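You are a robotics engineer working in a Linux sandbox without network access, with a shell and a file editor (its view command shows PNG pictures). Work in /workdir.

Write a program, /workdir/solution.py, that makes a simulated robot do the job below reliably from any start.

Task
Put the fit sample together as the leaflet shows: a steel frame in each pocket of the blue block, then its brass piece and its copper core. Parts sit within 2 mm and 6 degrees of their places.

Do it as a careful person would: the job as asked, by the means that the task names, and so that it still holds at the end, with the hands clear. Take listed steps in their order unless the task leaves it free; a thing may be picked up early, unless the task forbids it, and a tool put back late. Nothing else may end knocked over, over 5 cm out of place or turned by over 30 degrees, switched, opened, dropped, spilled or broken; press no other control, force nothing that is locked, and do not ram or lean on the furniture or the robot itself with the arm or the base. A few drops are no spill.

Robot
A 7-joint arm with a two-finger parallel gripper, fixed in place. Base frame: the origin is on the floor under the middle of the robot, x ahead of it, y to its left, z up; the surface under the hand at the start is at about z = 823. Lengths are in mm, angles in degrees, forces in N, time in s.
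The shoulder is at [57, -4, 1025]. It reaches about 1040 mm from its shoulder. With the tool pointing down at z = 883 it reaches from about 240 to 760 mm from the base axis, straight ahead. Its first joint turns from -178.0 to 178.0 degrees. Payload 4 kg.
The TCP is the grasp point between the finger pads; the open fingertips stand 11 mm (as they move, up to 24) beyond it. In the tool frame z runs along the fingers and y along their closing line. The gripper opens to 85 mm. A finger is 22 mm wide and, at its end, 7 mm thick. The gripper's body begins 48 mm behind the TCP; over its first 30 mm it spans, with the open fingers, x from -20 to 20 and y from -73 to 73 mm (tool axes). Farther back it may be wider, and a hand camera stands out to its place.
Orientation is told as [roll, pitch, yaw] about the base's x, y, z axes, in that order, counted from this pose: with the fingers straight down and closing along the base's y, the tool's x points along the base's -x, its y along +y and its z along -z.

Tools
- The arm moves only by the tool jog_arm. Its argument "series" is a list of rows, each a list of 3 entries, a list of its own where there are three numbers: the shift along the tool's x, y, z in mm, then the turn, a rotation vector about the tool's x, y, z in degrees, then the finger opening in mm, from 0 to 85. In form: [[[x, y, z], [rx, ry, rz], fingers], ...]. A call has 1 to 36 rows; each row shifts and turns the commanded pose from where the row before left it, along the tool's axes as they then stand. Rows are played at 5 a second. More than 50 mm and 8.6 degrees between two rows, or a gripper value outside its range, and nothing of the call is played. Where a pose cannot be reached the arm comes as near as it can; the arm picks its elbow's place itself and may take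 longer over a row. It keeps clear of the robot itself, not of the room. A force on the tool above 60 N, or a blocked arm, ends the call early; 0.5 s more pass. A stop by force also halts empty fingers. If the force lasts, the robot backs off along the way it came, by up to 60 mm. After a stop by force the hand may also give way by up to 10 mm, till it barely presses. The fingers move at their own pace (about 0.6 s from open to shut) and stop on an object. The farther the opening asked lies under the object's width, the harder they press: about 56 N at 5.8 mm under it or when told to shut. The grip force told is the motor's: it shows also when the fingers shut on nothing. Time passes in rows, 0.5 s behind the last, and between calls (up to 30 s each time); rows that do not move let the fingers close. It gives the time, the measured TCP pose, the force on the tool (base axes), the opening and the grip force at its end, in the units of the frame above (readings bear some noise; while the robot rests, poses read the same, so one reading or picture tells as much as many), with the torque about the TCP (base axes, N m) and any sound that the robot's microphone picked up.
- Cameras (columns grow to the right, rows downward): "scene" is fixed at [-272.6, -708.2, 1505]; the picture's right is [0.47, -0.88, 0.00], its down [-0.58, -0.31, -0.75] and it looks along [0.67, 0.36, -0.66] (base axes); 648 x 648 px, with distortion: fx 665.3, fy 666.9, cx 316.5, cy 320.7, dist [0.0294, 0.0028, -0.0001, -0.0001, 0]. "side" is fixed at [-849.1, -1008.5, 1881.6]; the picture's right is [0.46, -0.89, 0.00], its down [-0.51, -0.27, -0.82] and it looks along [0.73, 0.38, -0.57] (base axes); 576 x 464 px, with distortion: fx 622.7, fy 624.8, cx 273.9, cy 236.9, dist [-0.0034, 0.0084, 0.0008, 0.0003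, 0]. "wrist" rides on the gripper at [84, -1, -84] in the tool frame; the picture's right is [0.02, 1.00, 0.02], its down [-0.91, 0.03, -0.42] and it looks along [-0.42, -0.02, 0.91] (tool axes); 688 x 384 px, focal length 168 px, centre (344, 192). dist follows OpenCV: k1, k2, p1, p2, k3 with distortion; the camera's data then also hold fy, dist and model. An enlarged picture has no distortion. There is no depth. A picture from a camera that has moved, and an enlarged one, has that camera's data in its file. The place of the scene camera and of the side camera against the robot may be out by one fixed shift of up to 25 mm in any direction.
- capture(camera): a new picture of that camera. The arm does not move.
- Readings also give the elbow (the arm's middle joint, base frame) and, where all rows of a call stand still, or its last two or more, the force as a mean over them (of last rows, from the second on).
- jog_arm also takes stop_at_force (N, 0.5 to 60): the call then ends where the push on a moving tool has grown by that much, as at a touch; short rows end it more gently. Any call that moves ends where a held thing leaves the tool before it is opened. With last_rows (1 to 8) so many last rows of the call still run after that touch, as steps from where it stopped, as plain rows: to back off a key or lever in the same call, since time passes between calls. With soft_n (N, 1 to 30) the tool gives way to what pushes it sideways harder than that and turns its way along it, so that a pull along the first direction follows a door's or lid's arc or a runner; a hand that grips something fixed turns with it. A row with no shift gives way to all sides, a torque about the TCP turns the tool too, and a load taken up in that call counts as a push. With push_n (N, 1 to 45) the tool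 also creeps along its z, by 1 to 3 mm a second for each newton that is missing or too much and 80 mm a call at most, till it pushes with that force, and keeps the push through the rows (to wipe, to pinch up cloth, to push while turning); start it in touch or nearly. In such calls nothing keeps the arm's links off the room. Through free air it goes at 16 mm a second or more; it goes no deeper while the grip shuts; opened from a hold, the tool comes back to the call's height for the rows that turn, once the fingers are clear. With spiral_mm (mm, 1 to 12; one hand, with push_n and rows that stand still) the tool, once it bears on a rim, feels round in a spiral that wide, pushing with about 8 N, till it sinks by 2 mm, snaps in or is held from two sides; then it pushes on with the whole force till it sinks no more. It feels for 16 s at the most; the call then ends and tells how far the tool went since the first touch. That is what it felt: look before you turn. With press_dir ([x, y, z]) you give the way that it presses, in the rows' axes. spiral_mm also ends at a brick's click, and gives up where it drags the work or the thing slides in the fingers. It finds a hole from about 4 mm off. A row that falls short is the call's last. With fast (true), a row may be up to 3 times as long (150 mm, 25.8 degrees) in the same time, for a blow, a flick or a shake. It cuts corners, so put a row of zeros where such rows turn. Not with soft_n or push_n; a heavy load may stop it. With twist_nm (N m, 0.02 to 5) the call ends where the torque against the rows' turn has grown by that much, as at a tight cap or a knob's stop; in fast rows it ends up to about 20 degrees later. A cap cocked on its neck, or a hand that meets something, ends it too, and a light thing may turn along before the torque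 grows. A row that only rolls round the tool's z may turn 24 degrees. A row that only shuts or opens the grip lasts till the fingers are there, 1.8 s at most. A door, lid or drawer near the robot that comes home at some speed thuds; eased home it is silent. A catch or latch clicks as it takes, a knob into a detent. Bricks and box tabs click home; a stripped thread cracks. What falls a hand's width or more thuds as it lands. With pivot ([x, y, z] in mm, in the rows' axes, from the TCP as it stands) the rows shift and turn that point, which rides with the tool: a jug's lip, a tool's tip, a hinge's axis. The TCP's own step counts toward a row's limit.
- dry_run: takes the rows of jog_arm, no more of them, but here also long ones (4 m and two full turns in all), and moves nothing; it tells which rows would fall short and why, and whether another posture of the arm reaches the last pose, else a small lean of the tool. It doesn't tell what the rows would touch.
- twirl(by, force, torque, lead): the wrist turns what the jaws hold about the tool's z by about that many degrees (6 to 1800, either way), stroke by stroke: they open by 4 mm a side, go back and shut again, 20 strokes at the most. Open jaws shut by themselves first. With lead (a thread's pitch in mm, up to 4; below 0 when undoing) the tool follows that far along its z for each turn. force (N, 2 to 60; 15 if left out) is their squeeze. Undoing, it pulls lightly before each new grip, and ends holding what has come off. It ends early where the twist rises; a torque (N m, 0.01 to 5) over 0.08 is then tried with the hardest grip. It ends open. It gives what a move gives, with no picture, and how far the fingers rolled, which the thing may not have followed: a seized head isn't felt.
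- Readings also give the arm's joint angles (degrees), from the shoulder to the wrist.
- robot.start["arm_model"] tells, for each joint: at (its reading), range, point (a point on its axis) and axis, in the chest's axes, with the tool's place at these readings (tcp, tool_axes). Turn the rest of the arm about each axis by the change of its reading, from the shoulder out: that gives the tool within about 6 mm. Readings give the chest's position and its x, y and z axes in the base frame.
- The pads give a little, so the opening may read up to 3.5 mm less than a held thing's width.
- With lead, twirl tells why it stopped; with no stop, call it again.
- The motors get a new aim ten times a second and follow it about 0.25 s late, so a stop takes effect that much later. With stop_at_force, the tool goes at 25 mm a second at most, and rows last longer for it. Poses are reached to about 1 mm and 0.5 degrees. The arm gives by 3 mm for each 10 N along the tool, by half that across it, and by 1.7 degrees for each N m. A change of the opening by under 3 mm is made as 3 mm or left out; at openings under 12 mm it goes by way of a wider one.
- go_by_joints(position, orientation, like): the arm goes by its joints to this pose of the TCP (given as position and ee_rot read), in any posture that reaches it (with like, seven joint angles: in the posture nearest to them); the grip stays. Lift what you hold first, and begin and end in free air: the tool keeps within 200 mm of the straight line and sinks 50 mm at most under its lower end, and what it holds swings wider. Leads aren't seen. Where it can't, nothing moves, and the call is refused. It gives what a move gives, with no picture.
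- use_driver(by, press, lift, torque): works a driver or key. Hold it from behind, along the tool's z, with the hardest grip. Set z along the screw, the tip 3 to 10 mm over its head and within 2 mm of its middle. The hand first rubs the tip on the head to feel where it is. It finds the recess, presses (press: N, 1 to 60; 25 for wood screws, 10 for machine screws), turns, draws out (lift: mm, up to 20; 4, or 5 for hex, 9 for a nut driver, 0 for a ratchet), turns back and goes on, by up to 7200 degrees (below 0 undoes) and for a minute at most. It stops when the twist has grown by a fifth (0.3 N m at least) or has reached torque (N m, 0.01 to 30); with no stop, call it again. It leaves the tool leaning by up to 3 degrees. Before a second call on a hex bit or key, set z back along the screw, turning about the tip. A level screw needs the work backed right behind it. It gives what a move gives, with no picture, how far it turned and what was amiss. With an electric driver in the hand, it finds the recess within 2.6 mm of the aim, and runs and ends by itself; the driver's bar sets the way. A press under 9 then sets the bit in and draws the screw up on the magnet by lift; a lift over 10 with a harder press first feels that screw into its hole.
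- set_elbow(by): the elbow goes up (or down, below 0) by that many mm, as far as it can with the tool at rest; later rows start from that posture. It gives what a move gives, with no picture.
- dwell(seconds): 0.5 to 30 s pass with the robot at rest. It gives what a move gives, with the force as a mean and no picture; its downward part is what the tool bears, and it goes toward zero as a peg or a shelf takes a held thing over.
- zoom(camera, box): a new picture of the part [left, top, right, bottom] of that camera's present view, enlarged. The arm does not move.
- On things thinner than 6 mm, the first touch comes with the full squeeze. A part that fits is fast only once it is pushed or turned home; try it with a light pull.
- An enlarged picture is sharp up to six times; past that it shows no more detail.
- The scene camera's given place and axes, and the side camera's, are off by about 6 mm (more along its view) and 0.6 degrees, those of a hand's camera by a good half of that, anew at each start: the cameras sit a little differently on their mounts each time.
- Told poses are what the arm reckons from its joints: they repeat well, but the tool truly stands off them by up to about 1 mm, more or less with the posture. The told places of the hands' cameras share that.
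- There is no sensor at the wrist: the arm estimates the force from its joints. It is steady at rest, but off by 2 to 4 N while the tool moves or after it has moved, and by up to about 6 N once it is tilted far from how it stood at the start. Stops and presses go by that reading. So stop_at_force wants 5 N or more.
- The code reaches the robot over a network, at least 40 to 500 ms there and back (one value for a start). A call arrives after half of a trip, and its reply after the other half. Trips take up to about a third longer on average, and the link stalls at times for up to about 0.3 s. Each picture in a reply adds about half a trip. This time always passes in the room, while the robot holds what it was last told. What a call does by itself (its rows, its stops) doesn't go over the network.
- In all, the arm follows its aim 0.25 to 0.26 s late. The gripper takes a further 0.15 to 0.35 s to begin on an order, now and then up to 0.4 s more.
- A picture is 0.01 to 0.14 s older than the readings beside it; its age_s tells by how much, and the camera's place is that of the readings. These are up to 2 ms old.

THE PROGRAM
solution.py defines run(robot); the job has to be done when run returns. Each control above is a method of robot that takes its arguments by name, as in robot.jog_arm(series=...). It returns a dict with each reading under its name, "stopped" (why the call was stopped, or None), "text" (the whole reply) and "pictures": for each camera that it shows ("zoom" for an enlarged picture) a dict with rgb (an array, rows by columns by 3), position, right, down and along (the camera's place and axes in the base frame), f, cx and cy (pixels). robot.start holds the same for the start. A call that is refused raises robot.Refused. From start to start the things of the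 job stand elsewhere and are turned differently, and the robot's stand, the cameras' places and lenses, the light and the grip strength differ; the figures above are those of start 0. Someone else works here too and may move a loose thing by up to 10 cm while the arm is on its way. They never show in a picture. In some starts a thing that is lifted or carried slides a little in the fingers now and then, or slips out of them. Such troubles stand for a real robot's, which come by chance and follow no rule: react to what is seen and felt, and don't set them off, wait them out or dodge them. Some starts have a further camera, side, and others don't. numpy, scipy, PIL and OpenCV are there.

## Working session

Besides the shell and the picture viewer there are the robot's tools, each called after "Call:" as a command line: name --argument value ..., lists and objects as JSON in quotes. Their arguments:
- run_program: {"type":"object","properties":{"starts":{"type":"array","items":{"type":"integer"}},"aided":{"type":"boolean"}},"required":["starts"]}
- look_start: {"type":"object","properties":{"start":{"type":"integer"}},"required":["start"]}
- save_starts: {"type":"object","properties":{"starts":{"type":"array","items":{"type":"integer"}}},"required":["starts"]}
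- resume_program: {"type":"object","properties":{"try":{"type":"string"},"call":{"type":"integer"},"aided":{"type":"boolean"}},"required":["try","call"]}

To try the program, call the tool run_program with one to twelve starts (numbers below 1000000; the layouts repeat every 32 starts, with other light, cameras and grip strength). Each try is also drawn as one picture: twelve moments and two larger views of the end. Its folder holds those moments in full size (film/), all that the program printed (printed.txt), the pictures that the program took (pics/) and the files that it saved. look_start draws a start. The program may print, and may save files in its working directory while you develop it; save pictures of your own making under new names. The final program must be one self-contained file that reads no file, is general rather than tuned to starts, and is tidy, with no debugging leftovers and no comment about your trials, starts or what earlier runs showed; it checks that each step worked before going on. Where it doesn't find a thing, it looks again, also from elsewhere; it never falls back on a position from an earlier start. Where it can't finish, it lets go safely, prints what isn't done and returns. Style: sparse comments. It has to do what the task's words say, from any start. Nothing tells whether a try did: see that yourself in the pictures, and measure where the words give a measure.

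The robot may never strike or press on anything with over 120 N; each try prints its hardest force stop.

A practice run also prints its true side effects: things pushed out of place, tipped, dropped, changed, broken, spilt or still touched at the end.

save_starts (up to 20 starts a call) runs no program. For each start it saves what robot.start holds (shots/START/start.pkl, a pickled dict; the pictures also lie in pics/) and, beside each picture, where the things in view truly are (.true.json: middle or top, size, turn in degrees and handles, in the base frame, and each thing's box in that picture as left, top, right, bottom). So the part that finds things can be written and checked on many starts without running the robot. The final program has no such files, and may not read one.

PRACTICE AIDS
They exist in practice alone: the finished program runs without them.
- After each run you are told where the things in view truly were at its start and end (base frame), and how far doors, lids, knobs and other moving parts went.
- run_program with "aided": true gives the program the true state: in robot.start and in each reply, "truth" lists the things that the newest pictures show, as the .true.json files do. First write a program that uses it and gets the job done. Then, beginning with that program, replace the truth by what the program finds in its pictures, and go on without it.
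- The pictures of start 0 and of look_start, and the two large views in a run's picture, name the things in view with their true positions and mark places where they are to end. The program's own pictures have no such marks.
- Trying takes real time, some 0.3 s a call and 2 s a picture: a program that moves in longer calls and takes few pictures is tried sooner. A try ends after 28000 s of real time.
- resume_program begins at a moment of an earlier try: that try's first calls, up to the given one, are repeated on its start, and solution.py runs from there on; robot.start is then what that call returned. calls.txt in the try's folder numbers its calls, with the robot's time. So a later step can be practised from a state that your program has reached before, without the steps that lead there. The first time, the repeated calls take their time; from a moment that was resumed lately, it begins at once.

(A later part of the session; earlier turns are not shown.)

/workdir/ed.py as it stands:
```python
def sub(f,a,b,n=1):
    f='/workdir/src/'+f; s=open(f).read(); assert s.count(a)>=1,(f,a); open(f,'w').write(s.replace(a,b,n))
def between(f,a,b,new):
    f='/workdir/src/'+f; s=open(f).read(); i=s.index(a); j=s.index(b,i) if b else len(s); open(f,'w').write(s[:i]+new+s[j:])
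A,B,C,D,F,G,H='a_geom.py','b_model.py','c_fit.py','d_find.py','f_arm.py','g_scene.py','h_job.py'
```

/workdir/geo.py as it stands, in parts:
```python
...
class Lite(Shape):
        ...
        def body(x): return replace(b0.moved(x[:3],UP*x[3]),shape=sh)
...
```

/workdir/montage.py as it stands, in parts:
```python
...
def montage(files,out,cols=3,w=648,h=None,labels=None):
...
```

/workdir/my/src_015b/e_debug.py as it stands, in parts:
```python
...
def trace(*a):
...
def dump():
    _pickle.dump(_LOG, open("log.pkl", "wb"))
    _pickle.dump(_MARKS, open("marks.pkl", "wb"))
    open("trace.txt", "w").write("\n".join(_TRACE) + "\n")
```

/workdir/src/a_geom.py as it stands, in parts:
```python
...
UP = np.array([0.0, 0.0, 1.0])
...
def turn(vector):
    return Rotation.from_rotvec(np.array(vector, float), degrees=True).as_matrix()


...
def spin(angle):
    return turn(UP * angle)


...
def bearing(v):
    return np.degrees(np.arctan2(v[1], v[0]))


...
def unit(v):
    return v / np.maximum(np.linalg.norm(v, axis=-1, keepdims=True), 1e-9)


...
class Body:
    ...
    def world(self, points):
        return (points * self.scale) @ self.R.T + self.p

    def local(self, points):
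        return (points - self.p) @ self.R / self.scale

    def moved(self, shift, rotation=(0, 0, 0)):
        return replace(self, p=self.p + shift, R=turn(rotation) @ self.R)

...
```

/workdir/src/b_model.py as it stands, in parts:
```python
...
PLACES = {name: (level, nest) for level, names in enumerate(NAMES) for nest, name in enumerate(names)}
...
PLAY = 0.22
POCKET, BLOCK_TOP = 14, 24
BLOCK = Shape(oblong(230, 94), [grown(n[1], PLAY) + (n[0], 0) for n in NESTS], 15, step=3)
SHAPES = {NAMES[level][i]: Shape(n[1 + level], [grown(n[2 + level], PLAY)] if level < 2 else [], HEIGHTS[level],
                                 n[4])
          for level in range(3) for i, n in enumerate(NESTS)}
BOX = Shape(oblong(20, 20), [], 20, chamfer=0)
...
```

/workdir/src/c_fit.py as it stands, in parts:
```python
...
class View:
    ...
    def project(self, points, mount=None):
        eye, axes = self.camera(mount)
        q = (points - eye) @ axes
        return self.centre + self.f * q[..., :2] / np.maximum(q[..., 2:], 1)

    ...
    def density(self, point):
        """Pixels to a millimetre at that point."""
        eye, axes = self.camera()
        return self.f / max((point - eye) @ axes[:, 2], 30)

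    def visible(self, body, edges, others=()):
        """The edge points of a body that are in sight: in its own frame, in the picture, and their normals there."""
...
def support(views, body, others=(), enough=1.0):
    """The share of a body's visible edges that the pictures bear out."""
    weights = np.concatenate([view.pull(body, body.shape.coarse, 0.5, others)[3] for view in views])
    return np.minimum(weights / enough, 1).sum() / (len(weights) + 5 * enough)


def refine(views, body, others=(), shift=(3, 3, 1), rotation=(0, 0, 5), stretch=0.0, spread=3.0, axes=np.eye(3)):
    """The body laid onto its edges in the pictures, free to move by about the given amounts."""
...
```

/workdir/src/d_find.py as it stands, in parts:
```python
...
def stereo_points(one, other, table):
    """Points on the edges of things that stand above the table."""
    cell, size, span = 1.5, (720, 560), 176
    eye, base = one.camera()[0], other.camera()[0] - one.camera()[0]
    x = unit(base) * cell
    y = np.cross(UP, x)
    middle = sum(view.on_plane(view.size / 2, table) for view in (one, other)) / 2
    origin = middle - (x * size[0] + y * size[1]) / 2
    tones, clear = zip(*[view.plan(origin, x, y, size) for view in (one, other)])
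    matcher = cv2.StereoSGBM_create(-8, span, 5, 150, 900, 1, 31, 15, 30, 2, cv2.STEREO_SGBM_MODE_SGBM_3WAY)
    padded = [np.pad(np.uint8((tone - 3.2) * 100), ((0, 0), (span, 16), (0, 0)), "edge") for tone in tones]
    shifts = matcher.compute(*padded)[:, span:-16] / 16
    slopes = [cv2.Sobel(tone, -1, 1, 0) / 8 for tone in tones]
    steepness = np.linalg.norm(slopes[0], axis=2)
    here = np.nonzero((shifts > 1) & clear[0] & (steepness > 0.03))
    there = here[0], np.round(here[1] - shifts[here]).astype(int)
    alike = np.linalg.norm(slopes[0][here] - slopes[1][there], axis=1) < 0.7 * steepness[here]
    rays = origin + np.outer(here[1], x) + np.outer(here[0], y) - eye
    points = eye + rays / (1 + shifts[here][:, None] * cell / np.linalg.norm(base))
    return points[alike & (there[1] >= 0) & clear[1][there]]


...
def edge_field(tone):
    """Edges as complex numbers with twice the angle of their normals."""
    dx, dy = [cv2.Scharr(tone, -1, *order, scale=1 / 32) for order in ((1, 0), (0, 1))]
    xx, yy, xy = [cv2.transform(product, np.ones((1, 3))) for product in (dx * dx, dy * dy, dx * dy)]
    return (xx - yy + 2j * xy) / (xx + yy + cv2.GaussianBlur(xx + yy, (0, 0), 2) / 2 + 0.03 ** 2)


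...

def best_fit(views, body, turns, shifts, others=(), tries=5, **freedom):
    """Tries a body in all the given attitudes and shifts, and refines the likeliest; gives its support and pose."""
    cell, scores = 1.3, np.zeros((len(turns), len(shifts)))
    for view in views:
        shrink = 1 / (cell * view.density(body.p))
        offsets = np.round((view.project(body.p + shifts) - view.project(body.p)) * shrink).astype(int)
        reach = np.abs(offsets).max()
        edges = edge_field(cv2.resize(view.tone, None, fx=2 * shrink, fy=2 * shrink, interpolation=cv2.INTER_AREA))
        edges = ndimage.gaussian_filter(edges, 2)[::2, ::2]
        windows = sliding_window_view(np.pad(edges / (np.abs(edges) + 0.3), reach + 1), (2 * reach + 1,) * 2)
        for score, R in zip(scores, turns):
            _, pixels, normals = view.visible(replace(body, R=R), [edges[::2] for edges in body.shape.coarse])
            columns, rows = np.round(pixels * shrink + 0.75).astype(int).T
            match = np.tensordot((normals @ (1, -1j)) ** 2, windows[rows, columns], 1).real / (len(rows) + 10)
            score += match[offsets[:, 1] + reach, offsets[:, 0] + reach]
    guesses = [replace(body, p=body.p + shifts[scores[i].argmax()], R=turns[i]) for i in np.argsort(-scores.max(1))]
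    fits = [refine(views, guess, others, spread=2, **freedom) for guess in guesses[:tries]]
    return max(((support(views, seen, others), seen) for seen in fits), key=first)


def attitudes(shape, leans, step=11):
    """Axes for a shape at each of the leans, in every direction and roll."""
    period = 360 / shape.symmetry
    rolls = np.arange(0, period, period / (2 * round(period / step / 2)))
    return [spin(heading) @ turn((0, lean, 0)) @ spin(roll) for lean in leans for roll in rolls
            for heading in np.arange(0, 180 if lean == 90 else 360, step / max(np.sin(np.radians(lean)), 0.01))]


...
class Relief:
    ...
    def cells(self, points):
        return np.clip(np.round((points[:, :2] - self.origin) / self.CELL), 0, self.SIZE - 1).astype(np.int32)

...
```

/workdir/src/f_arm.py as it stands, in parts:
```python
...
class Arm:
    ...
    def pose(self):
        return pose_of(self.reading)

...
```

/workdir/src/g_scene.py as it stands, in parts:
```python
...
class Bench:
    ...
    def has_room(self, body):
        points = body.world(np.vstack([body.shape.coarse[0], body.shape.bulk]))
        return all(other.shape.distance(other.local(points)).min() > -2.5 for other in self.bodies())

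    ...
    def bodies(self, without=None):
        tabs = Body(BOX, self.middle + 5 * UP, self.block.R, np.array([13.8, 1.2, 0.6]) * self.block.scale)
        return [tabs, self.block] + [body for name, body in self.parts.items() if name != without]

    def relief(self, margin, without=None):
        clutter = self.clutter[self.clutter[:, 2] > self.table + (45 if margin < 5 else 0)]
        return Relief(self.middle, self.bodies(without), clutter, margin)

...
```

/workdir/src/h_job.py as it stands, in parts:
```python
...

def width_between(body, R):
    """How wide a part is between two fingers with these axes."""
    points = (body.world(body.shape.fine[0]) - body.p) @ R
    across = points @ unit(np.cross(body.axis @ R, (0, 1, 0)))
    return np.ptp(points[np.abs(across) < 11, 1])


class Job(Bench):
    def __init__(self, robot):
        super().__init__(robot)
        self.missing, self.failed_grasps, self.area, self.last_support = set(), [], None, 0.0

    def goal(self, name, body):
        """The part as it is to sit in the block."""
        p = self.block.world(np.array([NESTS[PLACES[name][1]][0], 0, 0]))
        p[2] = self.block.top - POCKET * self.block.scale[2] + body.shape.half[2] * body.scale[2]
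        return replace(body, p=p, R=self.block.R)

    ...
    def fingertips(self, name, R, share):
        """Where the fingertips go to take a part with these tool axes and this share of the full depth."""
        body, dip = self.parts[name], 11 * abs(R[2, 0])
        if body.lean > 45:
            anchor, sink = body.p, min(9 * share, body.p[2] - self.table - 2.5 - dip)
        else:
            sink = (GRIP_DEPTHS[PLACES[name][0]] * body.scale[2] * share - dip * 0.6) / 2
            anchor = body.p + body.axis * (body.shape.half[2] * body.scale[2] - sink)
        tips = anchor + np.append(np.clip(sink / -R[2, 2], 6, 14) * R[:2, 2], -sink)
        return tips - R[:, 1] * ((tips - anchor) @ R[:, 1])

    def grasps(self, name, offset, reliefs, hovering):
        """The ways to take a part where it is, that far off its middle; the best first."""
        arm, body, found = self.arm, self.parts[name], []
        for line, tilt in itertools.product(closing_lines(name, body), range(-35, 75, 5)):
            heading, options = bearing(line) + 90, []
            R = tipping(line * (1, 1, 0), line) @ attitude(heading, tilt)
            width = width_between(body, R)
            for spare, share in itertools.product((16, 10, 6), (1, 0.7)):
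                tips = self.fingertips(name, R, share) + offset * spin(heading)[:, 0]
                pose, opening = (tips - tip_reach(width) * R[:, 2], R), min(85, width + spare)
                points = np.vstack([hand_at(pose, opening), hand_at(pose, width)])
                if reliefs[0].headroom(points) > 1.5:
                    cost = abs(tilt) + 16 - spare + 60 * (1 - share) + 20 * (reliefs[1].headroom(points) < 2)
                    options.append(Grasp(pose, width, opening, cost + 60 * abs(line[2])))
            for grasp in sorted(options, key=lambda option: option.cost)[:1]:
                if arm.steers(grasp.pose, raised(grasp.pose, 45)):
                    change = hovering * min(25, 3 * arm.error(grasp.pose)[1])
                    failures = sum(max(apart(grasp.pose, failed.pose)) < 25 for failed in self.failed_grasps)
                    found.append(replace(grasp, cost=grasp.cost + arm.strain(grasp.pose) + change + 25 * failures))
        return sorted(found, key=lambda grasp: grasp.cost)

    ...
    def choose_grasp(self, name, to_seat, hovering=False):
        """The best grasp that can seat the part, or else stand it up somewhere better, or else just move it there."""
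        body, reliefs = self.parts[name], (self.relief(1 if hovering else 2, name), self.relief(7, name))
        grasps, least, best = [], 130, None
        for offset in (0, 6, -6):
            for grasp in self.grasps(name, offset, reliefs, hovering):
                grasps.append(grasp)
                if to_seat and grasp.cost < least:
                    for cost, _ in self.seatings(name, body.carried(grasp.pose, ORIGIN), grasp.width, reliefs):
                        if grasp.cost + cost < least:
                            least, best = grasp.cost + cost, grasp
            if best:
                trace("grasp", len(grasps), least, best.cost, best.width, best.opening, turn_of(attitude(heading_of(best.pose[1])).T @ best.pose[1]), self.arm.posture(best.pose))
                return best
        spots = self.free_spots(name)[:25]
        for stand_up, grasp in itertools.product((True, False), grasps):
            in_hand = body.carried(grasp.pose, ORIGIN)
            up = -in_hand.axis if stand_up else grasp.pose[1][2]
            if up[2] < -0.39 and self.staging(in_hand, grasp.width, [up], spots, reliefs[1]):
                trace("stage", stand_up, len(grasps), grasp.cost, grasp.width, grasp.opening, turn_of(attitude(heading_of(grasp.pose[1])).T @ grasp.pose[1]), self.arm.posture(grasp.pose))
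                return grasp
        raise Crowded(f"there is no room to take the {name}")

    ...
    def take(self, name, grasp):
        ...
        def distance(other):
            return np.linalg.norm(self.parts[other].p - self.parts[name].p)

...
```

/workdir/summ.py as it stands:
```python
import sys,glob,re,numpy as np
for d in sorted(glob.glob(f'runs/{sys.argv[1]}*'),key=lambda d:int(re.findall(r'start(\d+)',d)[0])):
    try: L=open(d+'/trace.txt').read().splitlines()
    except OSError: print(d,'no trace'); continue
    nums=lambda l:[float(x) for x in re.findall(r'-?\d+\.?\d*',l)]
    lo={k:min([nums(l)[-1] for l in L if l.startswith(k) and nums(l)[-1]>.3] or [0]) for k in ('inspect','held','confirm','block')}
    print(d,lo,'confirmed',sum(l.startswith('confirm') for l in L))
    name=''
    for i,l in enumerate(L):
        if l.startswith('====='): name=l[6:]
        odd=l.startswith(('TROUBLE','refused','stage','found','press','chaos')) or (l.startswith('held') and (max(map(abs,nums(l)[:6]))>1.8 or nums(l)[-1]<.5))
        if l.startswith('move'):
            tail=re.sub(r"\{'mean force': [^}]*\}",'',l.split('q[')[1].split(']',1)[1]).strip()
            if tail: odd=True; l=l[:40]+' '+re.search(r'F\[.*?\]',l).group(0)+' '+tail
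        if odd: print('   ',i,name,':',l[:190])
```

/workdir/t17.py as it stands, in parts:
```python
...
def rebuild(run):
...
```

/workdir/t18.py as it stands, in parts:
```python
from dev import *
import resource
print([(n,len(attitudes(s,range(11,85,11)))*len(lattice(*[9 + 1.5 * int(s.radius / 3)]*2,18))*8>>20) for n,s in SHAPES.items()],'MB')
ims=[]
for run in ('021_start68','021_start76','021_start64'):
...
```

View /workdir/my/m.png

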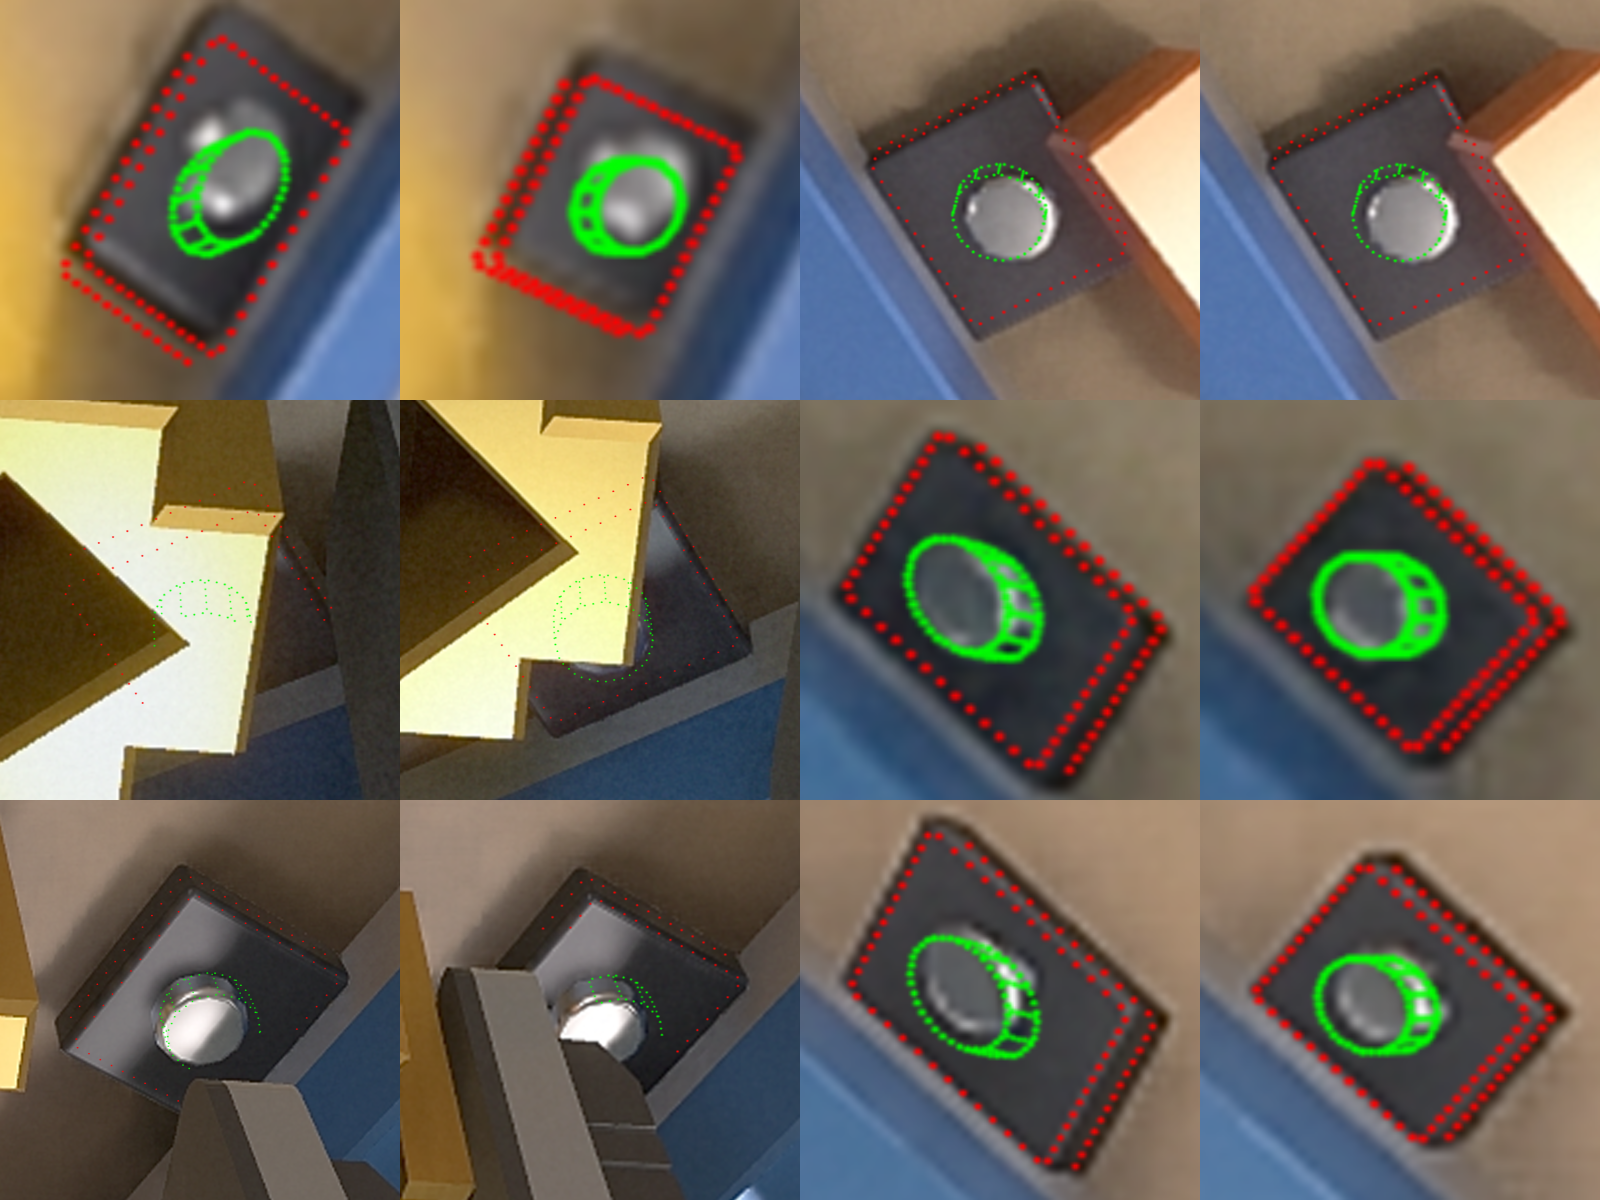

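```bash
cd /workdir && cat > e.py <<'E'
from ed import *
between(D,'def best_fit(','def attitudes','''def matcher(view, body, shifts, cell=1.3):
    """Gives a function that scores an attitude of the body at each of the shifts against one view."""
    shrink = 1 / (cell * view.density(body.p))
    offsets = np.round((view.project(body.p + shifts) - view.project(body.p)) * shrink).astype(int)
    reach = np.abs(offsets).max()
    edges = edge_field(cv2.resize(view.tone, None, fx=2 * shrink, fy=2 * shrink, interpolation=cv2.INTER_AREA))
    edges = ndimage.gaussian_filter(edges, 2)[::2, ::2]
    windows = sliding_window_view(np.pad(edges / (np.abs(edges) + 0.3), reach + 1), (2 * reach + 1,) * 2)
    index = (offsets + reach) @ (1, 2 * reach + 1)

    def scores(R):
        _, pixels, normals = view.visible(replace(body, R=R), [some[::2] for some in body.shape.coarse])
        columns, rows = np.round(pixels * shrink + 0.75).astype(int).T
        wanted = np.complex64((normals @ (1, -1j)) ** 2 / (len(rows) + 10))
        return np.tensordot(wanted, windows[rows, columns], 1).real.take(index)

    return scores


def best_fit(views, body, turns, shifts, others=(), tries=5, **freedom):
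    """Tries a body in all the given attitudes and shifts, and refines the likeliest; gives its support and pose."""
    matchers, guesses = [matcher(view, body, shifts) for view in views], []
    for R in turns:
        scores = sum(match(R) for match in matchers)
        guesses.append((-scores.max(), replace(body, p=body.p + shifts[scores.argmax()], R=R)))
    fits = [refine(views, guess, others, spread=2, **freedom) for _, guess in sorted(guesses, key=first)[:tries]]
    return max(((support(views, seen, others), seen) for seen in fits), key=first)


''')
sub(D,'matcher = cv2.StereoSGBM_create','stereo = cv2.StereoSGBM_create')
sub(D,'matcher.compute','stereo.compute')
sub(G,'''        tabs = Body(BOX, self.middle + 5 * UP, self.block.R, np.array([13.8, 1.2, 0.6]) * self.block.scale)
        return [tabs, self.block] + [body''','''        fixings = [Body(BOX, self.middle, self.block.R, self.block.scale * reach / 10) for reach in (TABS, SCREWS)]
        return [*fixings, self.block] + [body''')
sub(B,'''POCKET, BLOCK_TOP = 14, 24
''','''POCKET, BLOCK_TOP = 14, 24
TABS, SCREWS = (135, 12, 5), (131, 5, 8.5)  # how far they reach from the middle of the block's foot
''')
E
python e.py && python build.py dev && cat > t19.py <<'E'
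from t17 import *
import collections
j,V,M,T=rebuild(sys.argv[1]); j.arm.reading=V[40].reading; start=dict(j.parts)
rng=np.random.default_rng(int(sys.argv[2])); bad=[]; t0=time.time(); ims=[]; n=0
while time.time()-t0<float(sys.argv[3]):
    name=rng.choice(list(PLACES)); level=PLACES[name][0]; sh=SHAPES[name]; order=list(PLACES)
    j.seated=set(order[:order.index(name)]); j.parts={k:(j.goal(k,b) if k in j.seated else b) for k,b in start.items() if k!=name}
    if rng.random()<(.2,.5,.85)[level]:
        hull=cv2.convexHull(np.float32(sh.outline))[:,0]; e=np.roll(hull,-1,0)-hull; l=np.linalg.norm(e,axis=1)**2; k=rng.choice(len(l),p=l.astype(float)/l.astype(float).sum())
        R=turn((0,90,0))@spin(90-bearing(e[k]))
    else: R=np.eye(3)
    R=j.block.R@spin(rng.uniform(0,360) if rng.random()<.5 else 90*rng.integers(4)+rng.normal(0,5))@R
    b=replace(start[name],R=R); d=j.block.R@spin(rng.uniform(0,360))[:,0]
    b=replace(b,p=j.block.world(np.array([rng.uniform(-125,125),0,0]))); b=b.moved(UP*(j.table-b.foot))
    def hit(b):
        P=b.world(b.shape.fine[0]); return min(o.shape.distance(o.local(P*(1,1,0)+UP*(o.p[2]+z))).min() for o,z in zip(j.bodies()[:3],(1,1,0)))<0 or np.all(np.abs(j.block.local(b.p)[:2])<(115,47))
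    while hit(b): b=b.moved(d*1.)
    if not j.has_room(b): continue
    j.parts[name]=b; n+=1
    try: j.choose_grasp(name,True)
    except Crowded:
        near=min([np.linalg.norm(j.parts[o].p-b.p) for o in set(j.parts)-j.seated-{name}]+[999])
        print(name,round(b.lean),j.block.local(b.p),round(near))
        r=j.relief(0,name); c=r.cells(b.p[None])[0]
        im=cv2.applyColorMap(np.clip((r.heights-j.table)*4,0,255).astype('u1'),cv2.COLORMAP_TURBO)
        for q in r.cells(b.world(b.shape.coarse[0])): im[q[1],q[0]]=255
        ims.append(cv2.resize(im[c[1]-60:c[1]+60,c[0]-60:c[0]+60][::-1],(240,240),interpolation=cv2.INTER_NEAREST))
print(len(ims),'of',n)
if ims: montage(ims[:18],f'my/m{sys.argv[2]}.png',6,240,240)
E
export OMP_NUM_THREADS=1 OPENBLAS_NUM_THREADS=1; python t19.py 021_start68 1 200 & python t19.py 021_start76 2 200; wait
```

```text
unused []
1533 lines
hexagon core 90 [-76.25  70.29  -9.18] 92
hexagon core 90 [ 53.91 -65.78  -9.18] 196
square core 90 [ 23.89 -66.73  -9.2 ] 190
cross piece 90 [-50.87  75.47  -0.15] 65
oblong frame 0 [35.77 83.48 -4.11] 51
square core 90 [ 36.07 -61.68  -9.2 ] 187
square core 90 [11.7  66.82 -9.2 ] 53
hexagon core 90 [44.36 76.13 -9.18] 64
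square core 90 [-51.2  63.7  -9.2] 75
square core 90 [28.16 72.73 -9.2 ] 55
waisted piece 90 [-99.9   77.29  -1.87] 51
square frame 90 [-143.35   42.21    5.88] 49
square frame 0 [-142.24  -51.47   -4.11] 61
square core 90 [-81.95 -66.52  -9.2 ] 206
oblong frame 90 [-148.42   34.94    3.29] 39
square core 90 [135.3   39.94  -9.2 ] 163
hexagon core 90 [ -9.33 -65.81  -9.18] 187
oblong frame 0 [-139.39   63.8    -4.11] 44
18 of 510
hexagon core 90 [32.06 63.06 -6.84] 174
cross piece 90 [28.29 73.23  5.09] 75
oblong core 90 [15.96 73.06 -7.41] 999
square core 90 [20.44 64.74 -6.86] 88
hexagon core 90 [125.78  46.08  -6.84] 169
square core 90 [-93.55  58.15  -6.86] 189
hexagon core 90 [144.67  16.13  -6.84] 152
hexagon core 90 [ 28.77 -62.57  -6.84] 58
oblong core 90 [-131.75   37.99   -7.41] 999
square core 90 [ 8.99 58.04 -6.86] 100
square core 90 [35.07 69.46 -6.86] 74
square core 90 [-58.7   57.55  -6.86] 157
square core 90 [-70.93  68.27  -6.86] 165
square core 90 [-74.59 -66.87  -6.86] 138
hexagon core 90 [-35.35  65.56  -6.84] 197
hexagon core 90 [125.58  43.96  -6.84] 167
oblong core 90 [ 25.66 -72.47  -7.41] 999
oblong core 90 [-18.64 -69.35  -7.41] 999
square core 90 [-108.83   58.23   -6.86] 203
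hexagon core 90 [ 30.47 -65.86  -6.84] 54
hexagon core 90 [ 21.71 -64.98  -6.84] 60
21 of 531
```

```bash
cd /workdir && cat > e.py <<'E'
from ed import *
sub(H,'''            anchor, sink = body.p, min(9 * share, body.p[2] - self.table - 2.5 - dip)
''','''            above = body.top - body.p[2]
            anchor, sink = body.p, min(9, body.p[2] - self.table - 2.5 - dip) - (1 - share) * min(above + 5, 14)
''')
sub(H,'''        for offset in (0, 6, -6):''','''        for offset in (0, 6, -6, 11, -11, 16, -16):''')
sub(H,'''            width = width_between(body, R)
''','''            width, length = extents(body, R)
            if abs(offset) > length / 2 + 5:
                continue
''')
between(H,'def width_between','class Job','''def extents(body, R):
    """How wide a part is between two fingers with these axes, and how far it reaches across them."""
    points = (body.world(body.shape.fine[0]) - body.p) @ R
    across = points @ unit(np.cross(body.axis @ R, (0, 1, 0)))
    return np.ptp(points[np.abs(across) < 11, 1]), np.ptp(points @ unit(np.cross(R[2], (0, 1, 0))))


''')
E
python e.py && python build.py dev; export OMP_NUM_THREADS=1 OPENBLAS_NUM_THREADS=1; python t19.py 021_start68 1 200 & python t19.py 021_start76 2 200; wait
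```

```text
unused []
1536 lines
square core 90 [11.7  66.82 -9.2 ] 53
hexagon core 90 [44.36 76.13 -9.18] 64
square core 90 [-51.2  63.7  -9.2] 75
square core 90 [28.16 72.73 -9.2 ] 55
4 of 323
0 of 332
```

```bash
cd /workdir && cat > e.py <<'E'
from ed import *
between(H,'def extents','class Job','''def extents(body, R):
    """How wide a part is between two fingers with these axes, and how long the faces are that they meet."""
    points = (body.world(body.shape.fine[0]) - body.p) @ R
    across = points @ unit(np.cross(body.axis @ R, (0, 1, 0)))
    width = np.ptp(points[np.abs(across) < 11, 1])
    return width, np.ptp(points[np.abs(points[:, 1]) > width / 2 - 1.2] @ unit(np.cross(R[2], (0, 1, 0))))


''')
sub('e_debug.py','''    open("trace.txt", "w")''','''    import resource
    trace("memory", resource.getrusage(0).ru_maxrss >> 10, "cpu", resource.getrusage(0).ru_utime, resource.getrlimit(resource.RLIMIT_AS), resource.getrlimit(resource.RLIMIT_CPU))
    open("trace.txt", "w")''')
E
python e.py && python build.py chaos; sed -i "s/'press','chaos'/'press','chaos','memory'/" summ.py; python - <<'E'
s=open('/workdir/summ.py').read()
s=s.replace("l[:190])","re.sub(r'(\\.\\d\\d)\\d+',r'\\1',l)[:120])").replace("'confirmed',","").replace("or nums(l)[-1]<.5))","or nums(l)[-1]<.5))\n        if 'not where' in l and 'left the tool' in L[i-2]: continue")
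open('/workdir/summ.py','w').write(s)
E
```

```text
unused []
1568 lines
```

Call:
run_program --starts '[68,92,70,73,75,77]' --aided true

```text
start 68: the program ran to its end; ended at 1398 s after 730 calls; force stops 0; side effects: none; picture: runs/022_start68/film.png
truly, at the start (base frame, mm): square frame middle [152.0, -782.0, 668.0], turned 137.0 degrees; cross piece middle [488.0, -371.0, 673.0], turned -125.0 degrees; square core middle [224.0, -614.0, 679.0], turned 62.0 degrees; hexagon frame middle [539.0, -539.0, 668.0], turned 58.0 degrees; splined piece middle [597.0, -187.0, 673.0], turned 99.0 degrees; hexagon core middle [393.0, -693.0, 679.0], turned -17.0 degrees; oblong frame middle [134.0, -528.0, 668.0], turned 128.0 degrees; waisted piece middle [105.0, -614.0, 673.0], turned 122.0 degrees; oblong core middle [254.0, -504.0, 679.0], turned 57.0 degrees; mixing beaker middle [291.0, -296.0, 717.0], turned -20.0 degrees
truly, at the end (base frame, mm): 
All nine parts are seen in their places.

start 92: the program ran to its end; ended at 1435 s after 819 calls; force stops 0; side effects: none; picture: runs/022_start92/film.png
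truly, at the start (base frame, mm): square frame middle [623.0, -641.0, 683.0], turned 9.0 degrees; cross piece middle [698.0, -314.0, 689.0], turned 121.0 degrees; square core middle [611.0, -430.0, 694.0], turned 173.0 degrees; hexagon frame middle [541.0, -722.0, 683.0], turned 51.0 degrees; splined piece middle [519.0, -292.0, 689.0], turned -116.0 degrees; hexagon core middle [372.0, -508.0, 694.0], turned 54.0 degrees; oblong frame middle [462.0, -585.0, 683.0], turned -155.0 degrees; waisted piece middle [584.0, -480.0, 689.0], turned -134.0 degrees; oblong core middle [270.0, -455.0, 694.0], turned 10.0 degrees; large round billet middle [347.0, -308.0, 739.0], turned -80.0 degrees
truly, at the end (base frame, mm): square frame middle [587.0, -371.0, 692.0], turned -43.0 degrees; cross piece middle [588.0, -371.0, 698.0], turned 137.0 degrees; square core middle [722.0, -520.0, 680.0], turned -160.0 degrees; hexagon frame middle [536.0, -426.0, 692.0], turned 107.0 degrees; splined piece middle [536.0, -426.0, 698.0], turned -133.0 degrees; hexagon core middle [536.0, -427.0, 703.0], turned 48.0 degrees; oblong frame middle [485.0, -480.0, 692.0], turned -133.0 degrees; waisted piece middle [485.0, -481.0, 698.0], turned -133.0 degrees; oblong core middle [485.0, -480.0, 703.0], turned 47.0 degrees; large round billet middle [347.0, -308.0, 739.0], turned -80.0 degrees; cutting gel tub middle [759.0, -463.0, 726.0], turned 57.0 degrees
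Stopped: a step of the leaflet could not be finished.
Not done, not seen in place: square core.

start 70: the program ran to its end; ended at 861 s after 538 calls; force stops 0; side effects: none; picture: runs/022_start70/film.png
truly, at the start (base frame, mm): square frame middle [589.0, -307.0, 602.0], turned 4.0 degrees; cross piece middle [116.0, -528.0, 606.0], turned -141.0 degrees; square core middle [496.0, -391.0, 611.0], turned 122.0 degrees; hexagon frame middle [457.0, -204.0, 602.0], turned -73.0 degrees; splined piece middle [652.0, -233.0, 606.0], turned -120.0 degrees; hexagon core middle [398.0, -560.0, 611.0], turned -61.0 degrees; oblong frame middle [232.0, -289.0, 602.0], turned -107.0 degrees; waisted piece middle [443.0, -116.0, 606.0], turned 66.0 degrees; oblong core middle [316.0, -312.0, 611.0], turned 137.0 degrees
truly, at the end (base frame, mm): square frame middle [440.0, -295.0, 610.0], turned -38.0 degrees; cross piece middle [440.0, -296.0, 614.0], turned 143.0 degrees; square core middle [439.0, -296.0, 619.0], turned -38.0 degrees; hexagon frame middle [395.0, -352.0, 610.0], turned -128.0 degrees; splined piece middle [395.0, -352.0, 614.0], turned -127.0 degrees; hexagon core middle [395.0, -352.0, 619.0], turned -67.0 degrees; oblong frame middle [351.0, -409.0, 610.0], turned -128.0 degrees; waisted piece middle [351.0, -409.0, 614.0], turned 52.0 degrees; oblong core middle [351.0, -409.0, 619.0], turned 52.0 degrees; leaflet middle [651.0, -566.0, 707.0], turned -131.0 degrees
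All nine parts are seen in their places.

start 73: the program ran to its end; ended at 1365 s after 605 calls; force stops 0; side effects: nest hexagon piece on the floor; picture: runs/022_start73/film.png
truly, at the start (base frame, mm): square frame middle [411.0, -691.0, 689.0], turned 168.0 degrees; cross piece middle [488.0, -508.0, 695.0], turned 145.0 degrees; square core middle [665.0, -413.0, 700.0], turned 1.0 degrees; hexagon frame middle [606.0, -213.0, 689.0], turned -104.0 degrees; splined piece middle [410.0, -308.0, 695.0], turned -115.0 degrees; hexagon core middle [395.0, -455.0, 700.0], turned -54.0 degrees; oblong frame middle [497.0, -230.0, 689.0], turned -65.0 degrees; waisted piece middle [333.0, -428.0, 695.0], turned -131.0 degrees; oblong core middle [421.0, -591.0, 700.0], turned 8.0 degrees
truly, at the end (base frame, mm): square frame middle [543.0, -310.0, 698.0], turned -120.0 degrees; cross piece middle [543.0, -311.0, 704.0], turned -120.0 degrees; square core middle [665.0, -413.0, 700.0], turned 1.0 degrees; hexagon frame middle [509.0, -370.0, 698.0], turned -60.0 degrees; splined piece middle [953.0, -429.0, 27.0], turned 177.0 degrees; hexagon core middle [395.0, -455.0, 700.0], turned -54.0 degrees; oblong frame middle [475.0, -427.0, 698.0], turned -120.0 degrees; waisted piece middle [475.0, -427.0, 704.0], turned -120.0 degrees; oblong core middle [421.0, -591.0, 700.0], turned 8.0 degrees; leaflet middle [774.0, -504.0, 810.0], turned -123.0 degrees; filter carton middle [750.0, -132.0, 749.0], turned -58.0 degrees
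Stopped: a step of the leaflet could not be finished.
Not done, not seen in place: splined piece, square core, hexagon core, oblong core.

start 75: the program ran to its end; ended at 1007 s after 571 calls; force stops 0; side effects: none; picture: runs/022_start75/film.png
truly, at the start (base frame, mm): square frame middle [401.0, -315.0, 736.0], turned -123.0 degrees; cross piece middle [606.0, -232.0, 742.0], turned 11.0 degrees; square core middle [477.0, -160.0, 747.0], turned 165.0 degrees; hexagon frame middle [691.0, -141.0, 736.0], turned -76.0 degrees; splined piece middle [439.0, -260.0, 742.0], turned 135.0 degrees; hexagon core middle [232.0, -471.0, 747.0], turned -104.0 degrees; oblong frame middle [462.0, -94.0, 736.0], turned -81.0 degrees; waisted piece middle [368.0, -398.0, 742.0], turned 46.0 degrees; oblong core middle [558.0, -489.0, 747.0], turned 113.0 degrees; cutting gel tub middle [299.0, -607.0, 776.0], turned 20.0 degrees
truly, at the end (base frame, mm): 
All nine parts are seen in their places.

start 77: the program ran to its end; ended at 1029 s after 576 calls; force stops 0; side effects: none; picture: runs/022_start77/film.png
truly, at the start (base frame, mm): square frame middle [450.0, -376.0, 687.0], turned 42.0 degrees; cross piece middle [468.0, -636.0, 692.0], turned -91.0 degrees; square core middle [522.0, -520.0, 698.0], turned 171.0 degrees; hexagon frame middle [620.0, -486.0, 687.0], turned -116.0 degrees; splined piece middle [327.0, -665.0, 692.0], turned 53.0 degrees; hexagon core middle [315.0, -441.0, 698.0], turned 52.0 degrees; oblong frame middle [685.0, -386.0, 687.0], turned 85.0 degrees; waisted piece middle [486.0, -206.0, 692.0], turned -26.0 degrees; oblong core middle [305.0, -597.0, 698.0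], turned 49.0 degrees; way oil bottle middle [298.0, -316.0, 774.0], turned -127.0 degrees
truly, at the end (base frame, mm): square frame middle [494.0, -464.0, 696.0], turned 50.0 degrees; cross piece middle [493.0, -464.0, 701.0], turned -40.0 degrees; square core middle [494.0, -463.0, 707.0], turned 50.0 degrees; hexagon frame middle [445.0, -522.0, 696.0], turned -10.0 degrees; splined piece middle [444.0, -522.0, 701.0], turned -10.0 degrees; hexagon core middle [445.0, -522.0, 707.0], turned 50.0 degrees; oblong frame middle [397.0, -579.0, 696.0], turned 50.0 degrees; waisted piece middle [397.0, -579.0, 701.0], turned -130.0 degrees; oblong core middle [397.0, -579.0, 707.0], turned 50.0 degrees; way oil bottle middle [298.0, -316.0, 774.0], turned -127.0 degrees; leaflet middle [760.0, -732.0, 794.0], turned -126.0 degrees
All nine parts are seen in their places.
```

```bash
cd /workdir && python summ.py 022 | cut -c1-150 | awk '{k=$2 $3 $5 $6 $7; c[k]++; if ($1 ~ /runs/) {delete c}; if (c[k]<4) print}'
```

```text
runs/022_start68 {'inspect': 0.74, 'held': 0.68, 'confirm': 0.66, 'block': 0.7} 19
    153 hexagon frame : TROUBLE Trouble('the hexagon frame is not where it should be')
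    179 hexagon frame : found hexagon frame 0.68 (array([ 589.51, -602.44,  667.84]), 0.29, -0.01, True)
    195 hexagon frame : held [-1.94  0.45  4.68] [-0.08  1.17 -0.18] 0.76
    196 hexagon frame : move [ 588.59 -603.66  745.3 ] [ 0.91 -1 F[-0.5, 0.3, -0.6] the held thing left the tool; the commanded pose is now the 
    225 hexagon frame : found hexagon frame 0.68 (array([ 592.94, -617.96,  668.13]), 0.49, 0.16, True)
    297 oblong frame : refused it found no way there; nothing moved
    302 oblong frame : chaos oblong frame [-229.66   17.26   72.58] 60.28
    309 oblong frame : TROUBLE Trouble('the oblong frame is not where it should be')
    336 oblong frame : found oblong frame 0.77 (array([ 152.03, -576.06,  679.24]), 89.84, -0.00, True)
    337 oblong frame : stage True 254 68.29 64.78 80.78 [ -0.62 -25.     0.14] [-67.13  65.07   0.    72.22  31.52  52.45  55.51]
    344 oblong frame : stage True 258 69.45 64.78 80.78 [ -0.1  -25.     0.02] [-67.17  65.26   0.    71.75  31.14  53.    56.29]
    370 oblong frame : held [-0.83  0.11  5.68] [-0.16  1.4  -0.24] 0.73
    411 oblong frame : move [ 319.61 -597.3   720.8 ] [ 0.79 -1 F[-1.8, -1.5, -0.8] the held thing left the tool; the commanded pose is now the
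    441 oblong frame : found oblong frame 0.71 (array([ 320.53, -596.09,  683.59]), 10.61, 11.64, True)
    514 cross piece : chaos cross piece [105.93 151.22  46.78] 59.56
    521 cross piece : TROUBLE Trouble('the cross piece is not where it should be')
    548 cross piece : found cross piece 0.74 (array([ 475.76, -398.74,  675.71]), 89.27, 0.48, True)
    577 cross piece : refused it found no way there; nothing moved
    578 cross piece : refused it found no way there; nothing moved
    581 cross piece : refused it found no way there; nothing moved
    590 cross piece : move [ 460.03 -362.46  681.65] [0.67 0.0 F[0.2, 0.3, -3.0] stopped in row 10: the force on the tool changed by as much a
    634 cross piece : held [-0.64 -0.32  3.66] [-0.12 -1.47 -0.07] 0.81
    657 cross piece : held [1.98 0.08 1.64] [-0.07 -3.14 -0.17] 0.78
    707 splined piece : held [-0.    0.13  1.97] [ 0.13  0.04 -0.13] 0.77
    720 splined piece : move [ 372.6  -547.3   712.63] [-0.7   1 F[0.0, 1.0, -4.4] stopped in row 5: the force on the tool changed by as much as
    746 splined piece : move [ 372.41 -546.75  711.83] [-0.01  0 F[-1.2, 0.9, -1.2] stopped in row 5: the force on the tool changed by as much a
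    750 splined piece : move [ 372.4 -546.7  725.6] [ -0.4   0.8 F[0.0, 0.3, -5.1] stopped in row 4: it sank and bears again, or is held from tw
    792 waisted piece : held [-1.04  0.1   3.62] [-0.16  0.22  0.07] 0.78
    806 waisted piece : move [ 320.56 -597.23  711.45] [ 0.14  1 F[-3.3, 0.5, -5.0] stopped in row 6: the force on the tool changed by as much a
    876 square core : chaos square core [-137.28  -28.88   64.31] 70.25
    883 square core : TROUBLE Trouble('the square core is not where it should be')
    912 square core : found square core 0.82 (array([ 226.86, -575.32,  665.37]), 89.86, 0.62, True)
    913 square core : stage True 267 29.00 16.66 32.66 [ -0.09 -25.     0.02] [-84.92  73.85   0.    50.21 -21.76  71.72 -46.84]
    919 square core : stage True 283 29.44 16.66 32.66 [ -0.04 -25.     0.01] [-84.98  73.85   0.    50.2  -21.72  71.76 -46.61]
    1036 hexagon core : chaos hexagon core [ -6.86 -50.85  92.53] 10.33
    1043 hexagon core : TROUBLE Trouble('the hexagon core is not where it should be')
    1070 hexagon core : found hexagon core 0.78 (array([ 418.06, -616.77,  665.14]), 89.71, 0.31, True)
    1071 hexagon core : stage True 155 57.70 19.27 29.27 [  0. -25.  -0.] [-71.04  78.62   0.    38.23 -27.84  64.66 -80.38]
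    1077 hexagon core : stage True 158 58.71 19.27 29.27 [  0. -25.  -0.] [-71.09  78.5    0.    38.53 -27.88  64.49 -80.32]
    1094 hexagon core : refused it found no way there; nothing moved
    1096 hexagon core : refused it found no way there; nothing moved
    1249 oblong core : memory 545 cpu 120.09 (-1, -1) (-1, -1)
    1253 oblong core : memory 545 cpu 120.18 (-1, -1) (-1, -1)
runs/022_start70 {'inspect': 0.68, 'held': 0.72, 'confirm': 0.69, 'block': 0.67} 18
    124 square frame : chaos square frame [160.86  49.72  46.33] 69.74
    131 square frame : TROUBLE Trouble('the square frame is not where it should be')
    158 square frame : found square frame 0.63 (array([ 556.38, -315.91,  615.76]), 89.70, -0.63, True)
    343 cross piece : chaos cross piece [-126.53  -88.1    48.44] 0.13
    350 cross piece : TROUBLE Trouble('the cross piece is not where it should be')
    379 cross piece : found cross piece 0.65 (array([ 272.08, -440.47,  605.4 ]), 1.69, -1.87, True)
    571 square core : chaos square core [111.47 -30.32  50.05] 59.90
    578 square core : TROUBLE Trouble('the square core is not where it should be')
    605 square core : found square core 0.74 (array([ 494.32, -389.2 ,  599.36]), 88.11, -0.85, True)
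    671 square core : held [0.19 0.76 0.15] [-0.3  -1.84  0.52] 0.78
    791 oblong core : chaos oblong core [-39.24 -17.3   75.83] 74.76
    798 oblong core : TROUBLE Trouble('the oblong core is not where it should be')
    825 oblong core : found oblong core 0.66 (array([ 357.74, -381.65,  629.48]), 53.63, 17.70, True)
    826 oblong core : stage True 4 80.45 26.95 42.95 [12.36 14.94  1.63] [-56.41  67.23   0.    75.09  -8.98  55.96 122.88]
    832 oblong core : stage True 10 87.66 26.95 36.95 [12.2  14.94  1.61] [-56.27  67.28   0.    74.91  -8.97  56.   123.14]
    889 oblong core : held [-0.21  1.52 -3.45] [ 0.52 -4.95 -0.18] 0.79
    894 oblong core : held [ 0.8  -0.47  2.48] [-0.1   4.77 -0.54] 0.86
    935 oblong core : memory 457 cpu 86.43 (-1, -1) (-1, -1)
    939 oblong core : memory 457 cpu 86.56 (-1, -1) (-1, -1)
runs/022_start73 {'inspect': 0.78, 'held': 0.73, 'confirm': 0.83, 'block': 0.77} 5
    227 oblong frame : chaos oblong frame [-45.15 -37.1   78.56] 0.30
    234 oblong frame : TROUBLE Trouble('the oblong frame is not where it should be')
    261 oblong frame : found oblong frame 0.34 (array([ 466.05, -403.1 ,  717.04]), 17.84, 19.00, False)
    271 oblong frame : found oblong frame 0.77 (array([ 464.22, -404.69,  710.05]), 1.00, 20.22, True)
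    411 splined piece : chaos splined piece [-26.9   28.67  95.46] 0.19
    415 splined piece : move [ 481.79 -340.59  832.99] [ 0.11 -0 F[1.2, 0.2, -1.7] {'heard': 'thud'}
    418 splined piece : TROUBLE Trouble('the splined piece is not where it should be')
    445 splined piece : found splined piece 0.23 (array([ 554.63, -314.04,  732.4 ]), 85.12, 35.16, False)
    455 splined piece : found splined piece 0.18 (array([ 339.64, -429.37,  732.37]), 89.13, 36.79, True)
    465 splined piece : found splined piece 0.41 (array([ 545.23, -290.46,  678.88]), 89.47, -17.16, False)
    857 splined piece : memory 684 cpu 271.75 (-1, -1) (-1, -1)
    861 splined piece : memory 684 cpu 271.85 (-1, -1) (-1, -1)
runs/022_start75 {'inspect': 0.77, 'held': 0.7, 'confirm': 0.73, 'block': 0.78} 19
    174 hexagon frame : chaos hexagon frame [24.67 14.24 90.45] 19.72
    181 hexagon frame : TROUBLE Trouble('the hexagon frame is not where it should be')
    208 hexagon frame : found hexagon frame 0.72 (array([ 512.01, -342.09,  755.9 ]), 88.95, 9.30, True)
    211 hexagon frame : stage False 105 25.50 25.43 41.43 [-1.04 -0.    0.  ] [-36.99  50.6    0.    80.74   0.31  47.65  76.96]
    217 hexagon frame : stage False 105 26.67 25.43 41.43 [-0.6  0.  -0. ] [-37.04  50.87   0.    80.09   0.18  48.46  77.16]
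    469 splined piece : refused it found no way there; nothing moved
    473 splined piece : chaos splined piece [-61.58  50.72  59.22] 69.91
    480 splined piece : TROUBLE Trouble('the splined piece is not where it should be')
    507 splined piece : found splined piece 0.81 (array([ 446.26, -302.08,  740.67]), 89.58, -0.12, True)
    536 splined piece : refused it found no way there; nothing moved
    645 square core : chaos square core [30.22 34.77 91.39] 69.98
    652 square core : TROUBLE Trouble('the square core is not where it should be')
    679 square core : found square core 0.80 (array([ 531.04, -325.26,  771.35]), 34.48, 22.45, True)
    815 oblong core : chaos oblong core [-50.44 -41.16 114.25] 0.63
    822 oblong core : TROUBLE Trouble('the oblong core is not where it should be')
    849 oblong core : found oblong core 0.75 (array([ 485.46, -354.13,  773.44]), 44.13, 23.48, True)
    863 oblong core : move [ 484.54 -341.37  799.8 ] [ 0.46  2 F[-1.4, 3.0, 1.8] stopped in row 8: the force on the tool changed by as much as
    865 oblong core : TROUBLE Trouble('the oblong core is not where it should be')
    890 oblong core : found oblong core 0.84 (array([ 448.35, -302.9 ,  729.99]), 89.26, -0.66, True)
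    992 oblong core : memory 482 cpu 92.47 (-1, -1) (-1, -1)
    996 oblong core : memory 482 cpu 92.57 (-1, -1) (-1, -1)
runs/022_start77 {'inspect': 0.66, 'held': 0.62, 'confirm': 0.7, 'block': 0.68} 18
    175 hexagon frame : chaos hexagon frame [91.52 40.45 88.02] 14.72
    182 hexagon frame : TROUBLE Trouble('the hexagon frame is not where it should be')
    209 hexagon frame : found hexagon frame 0.60 (array([ 623.88, -513.05,  685.54]), 0.01, -0.41, True)
    398 splined piece : chaos splined piece [-7.67 13.43 86.84] 59.72
    405 splined piece : TROUBLE Trouble('the splined piece is not where it should be')
    432 splined piece : found splined piece 0.17 (array([ 495.65, -458.13,  731.26]), 74.37, 32.60, False)
    442 splined piece : found splined piece 0.17 (array([ 479.53, -494.72,  731.94]), 75.31, 33.57, True)
    452 splined piece : found splined piece 0.19 (array([ 529.44, -481.58,  733.57]), 77.45, 35.64, True)
    677 square core : chaos square core [47.13 51.39 76.01] 59.72
    684 square core : TROUBLE Trouble('the square core is not where it should be')
    711 square core : found square core 0.70 (array([ 478.67, -488.16,  718.31]), 45.20, 21.50, True)
    712 square core : stage True 59 54.33 17.16 33.16 [-3.76  5.   -0.16] [-47.24  66.35   0.    51.83   5.76  65.35 -88.69]
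    846 oblong core : chaos oblong core [-65.48 -52.76 111.25] 0.48
    853 oblong core : TROUBLE Trouble('the oblong core is not where it should be')
    880 oblong core : found oblong core 0.70 (array([ 380.26, -573.95,  740.  ]), 1.30, 42.75, True)
    960 oblong core : memory 555 cpu 121.26 (-1, -1) (-1, -1)
    964 oblong core : memory 555 cpu 121.36 (-1, -1) (-1, -1)
runs/022_start92 {'inspect': 0.75, 'held': 0.72, 'confirm': 0.73, 'block': 0.73} 8
    121 square frame : move [ 625.02 -634.83  778.1 ] [ 1.98 -0 F[-0.3, -0.8, -0.7] the held thing left the tool; the commanded pose is now the
    150 square frame : found square frame 0.66 (array([ 630.67, -645.27,  683.1 ]), 0.62, -0.94, True)
    179 square frame : move [ 584.68 -367.52  878.3 ] [  48.82  F[0.2, -1.1, -0.2] the held thing left the tool; the commanded pose is now the 
    210 square frame : found square frame 0.66 (array([ 618.56, -544.9 ,  698.21]), 88.05, 0.02, True)
    211 square frame : stage True 68 62.01 51.78 67.78 [  0.14 -30.    -0.04] [ -51.54   69.67    0.     58.84  -34.79   31.34 -116.47]
    217 square frame : stage True 72 62.87 51.78 67.78 [  0.04 -30.    -0.01] [ -51.57   69.64    0.     58.97  -34.95   31.33 -116.36]
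    236 square frame : refused it found no way there; nothing moved
    468 cross piece : chaos cross piece [86.89 49.58 72.39] 59.55
    475 cross piece : TROUBLE Trouble('the cross piece is not where it should be')
    502 cross piece : found cross piece 0.66 (array([ 758.52, -325.84,  689.38]), 0.28, 0.14, True)
    681 square core : chaos square core [67.84 10.15 94.26] 20.10
    688 square core : TROUBLE Trouble('the square core is not where it should be')
    715 square core : found square core 0.30 (array([ 713.17, -516.25,  714.85]), 80.84, 29.74, True)
    725 square core : found square core 0.18 (array([ 376.54, -508.88,  709.89]), 7.17, 14.40, False)
    738 square core : found square core 0.71 (array([ 722.78, -520.58,  679.88]), 89.58, -0.59, True)
    739 square core : TROUBLE Trouble('the square core is not where it should be')
    765 square core : TROUBLE Trouble('the square core is not where it should be')
    843 hexagon core : found square core 0.68 (array([ 722.53, -520.38,  680.73]), 89.93, 0.39, True)
    872 hexagon core : chaos hexagon core [-117.95  -70.68   60.21] 0.13
    879 hexagon core : TROUBLE Trouble('the hexagon core is not where it should be')
    907 hexagon core : found hexagon core 0.77 (array([ 418.06, -497.01,  694.49]), 0.54, -0.18, True)
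    1264 square core : memory 693 cpu 118.26 (-1, -1) (-1, -1)
    1268 square core : memory 693 cpu 118.38 (-1, -1) (-1, -1)
```

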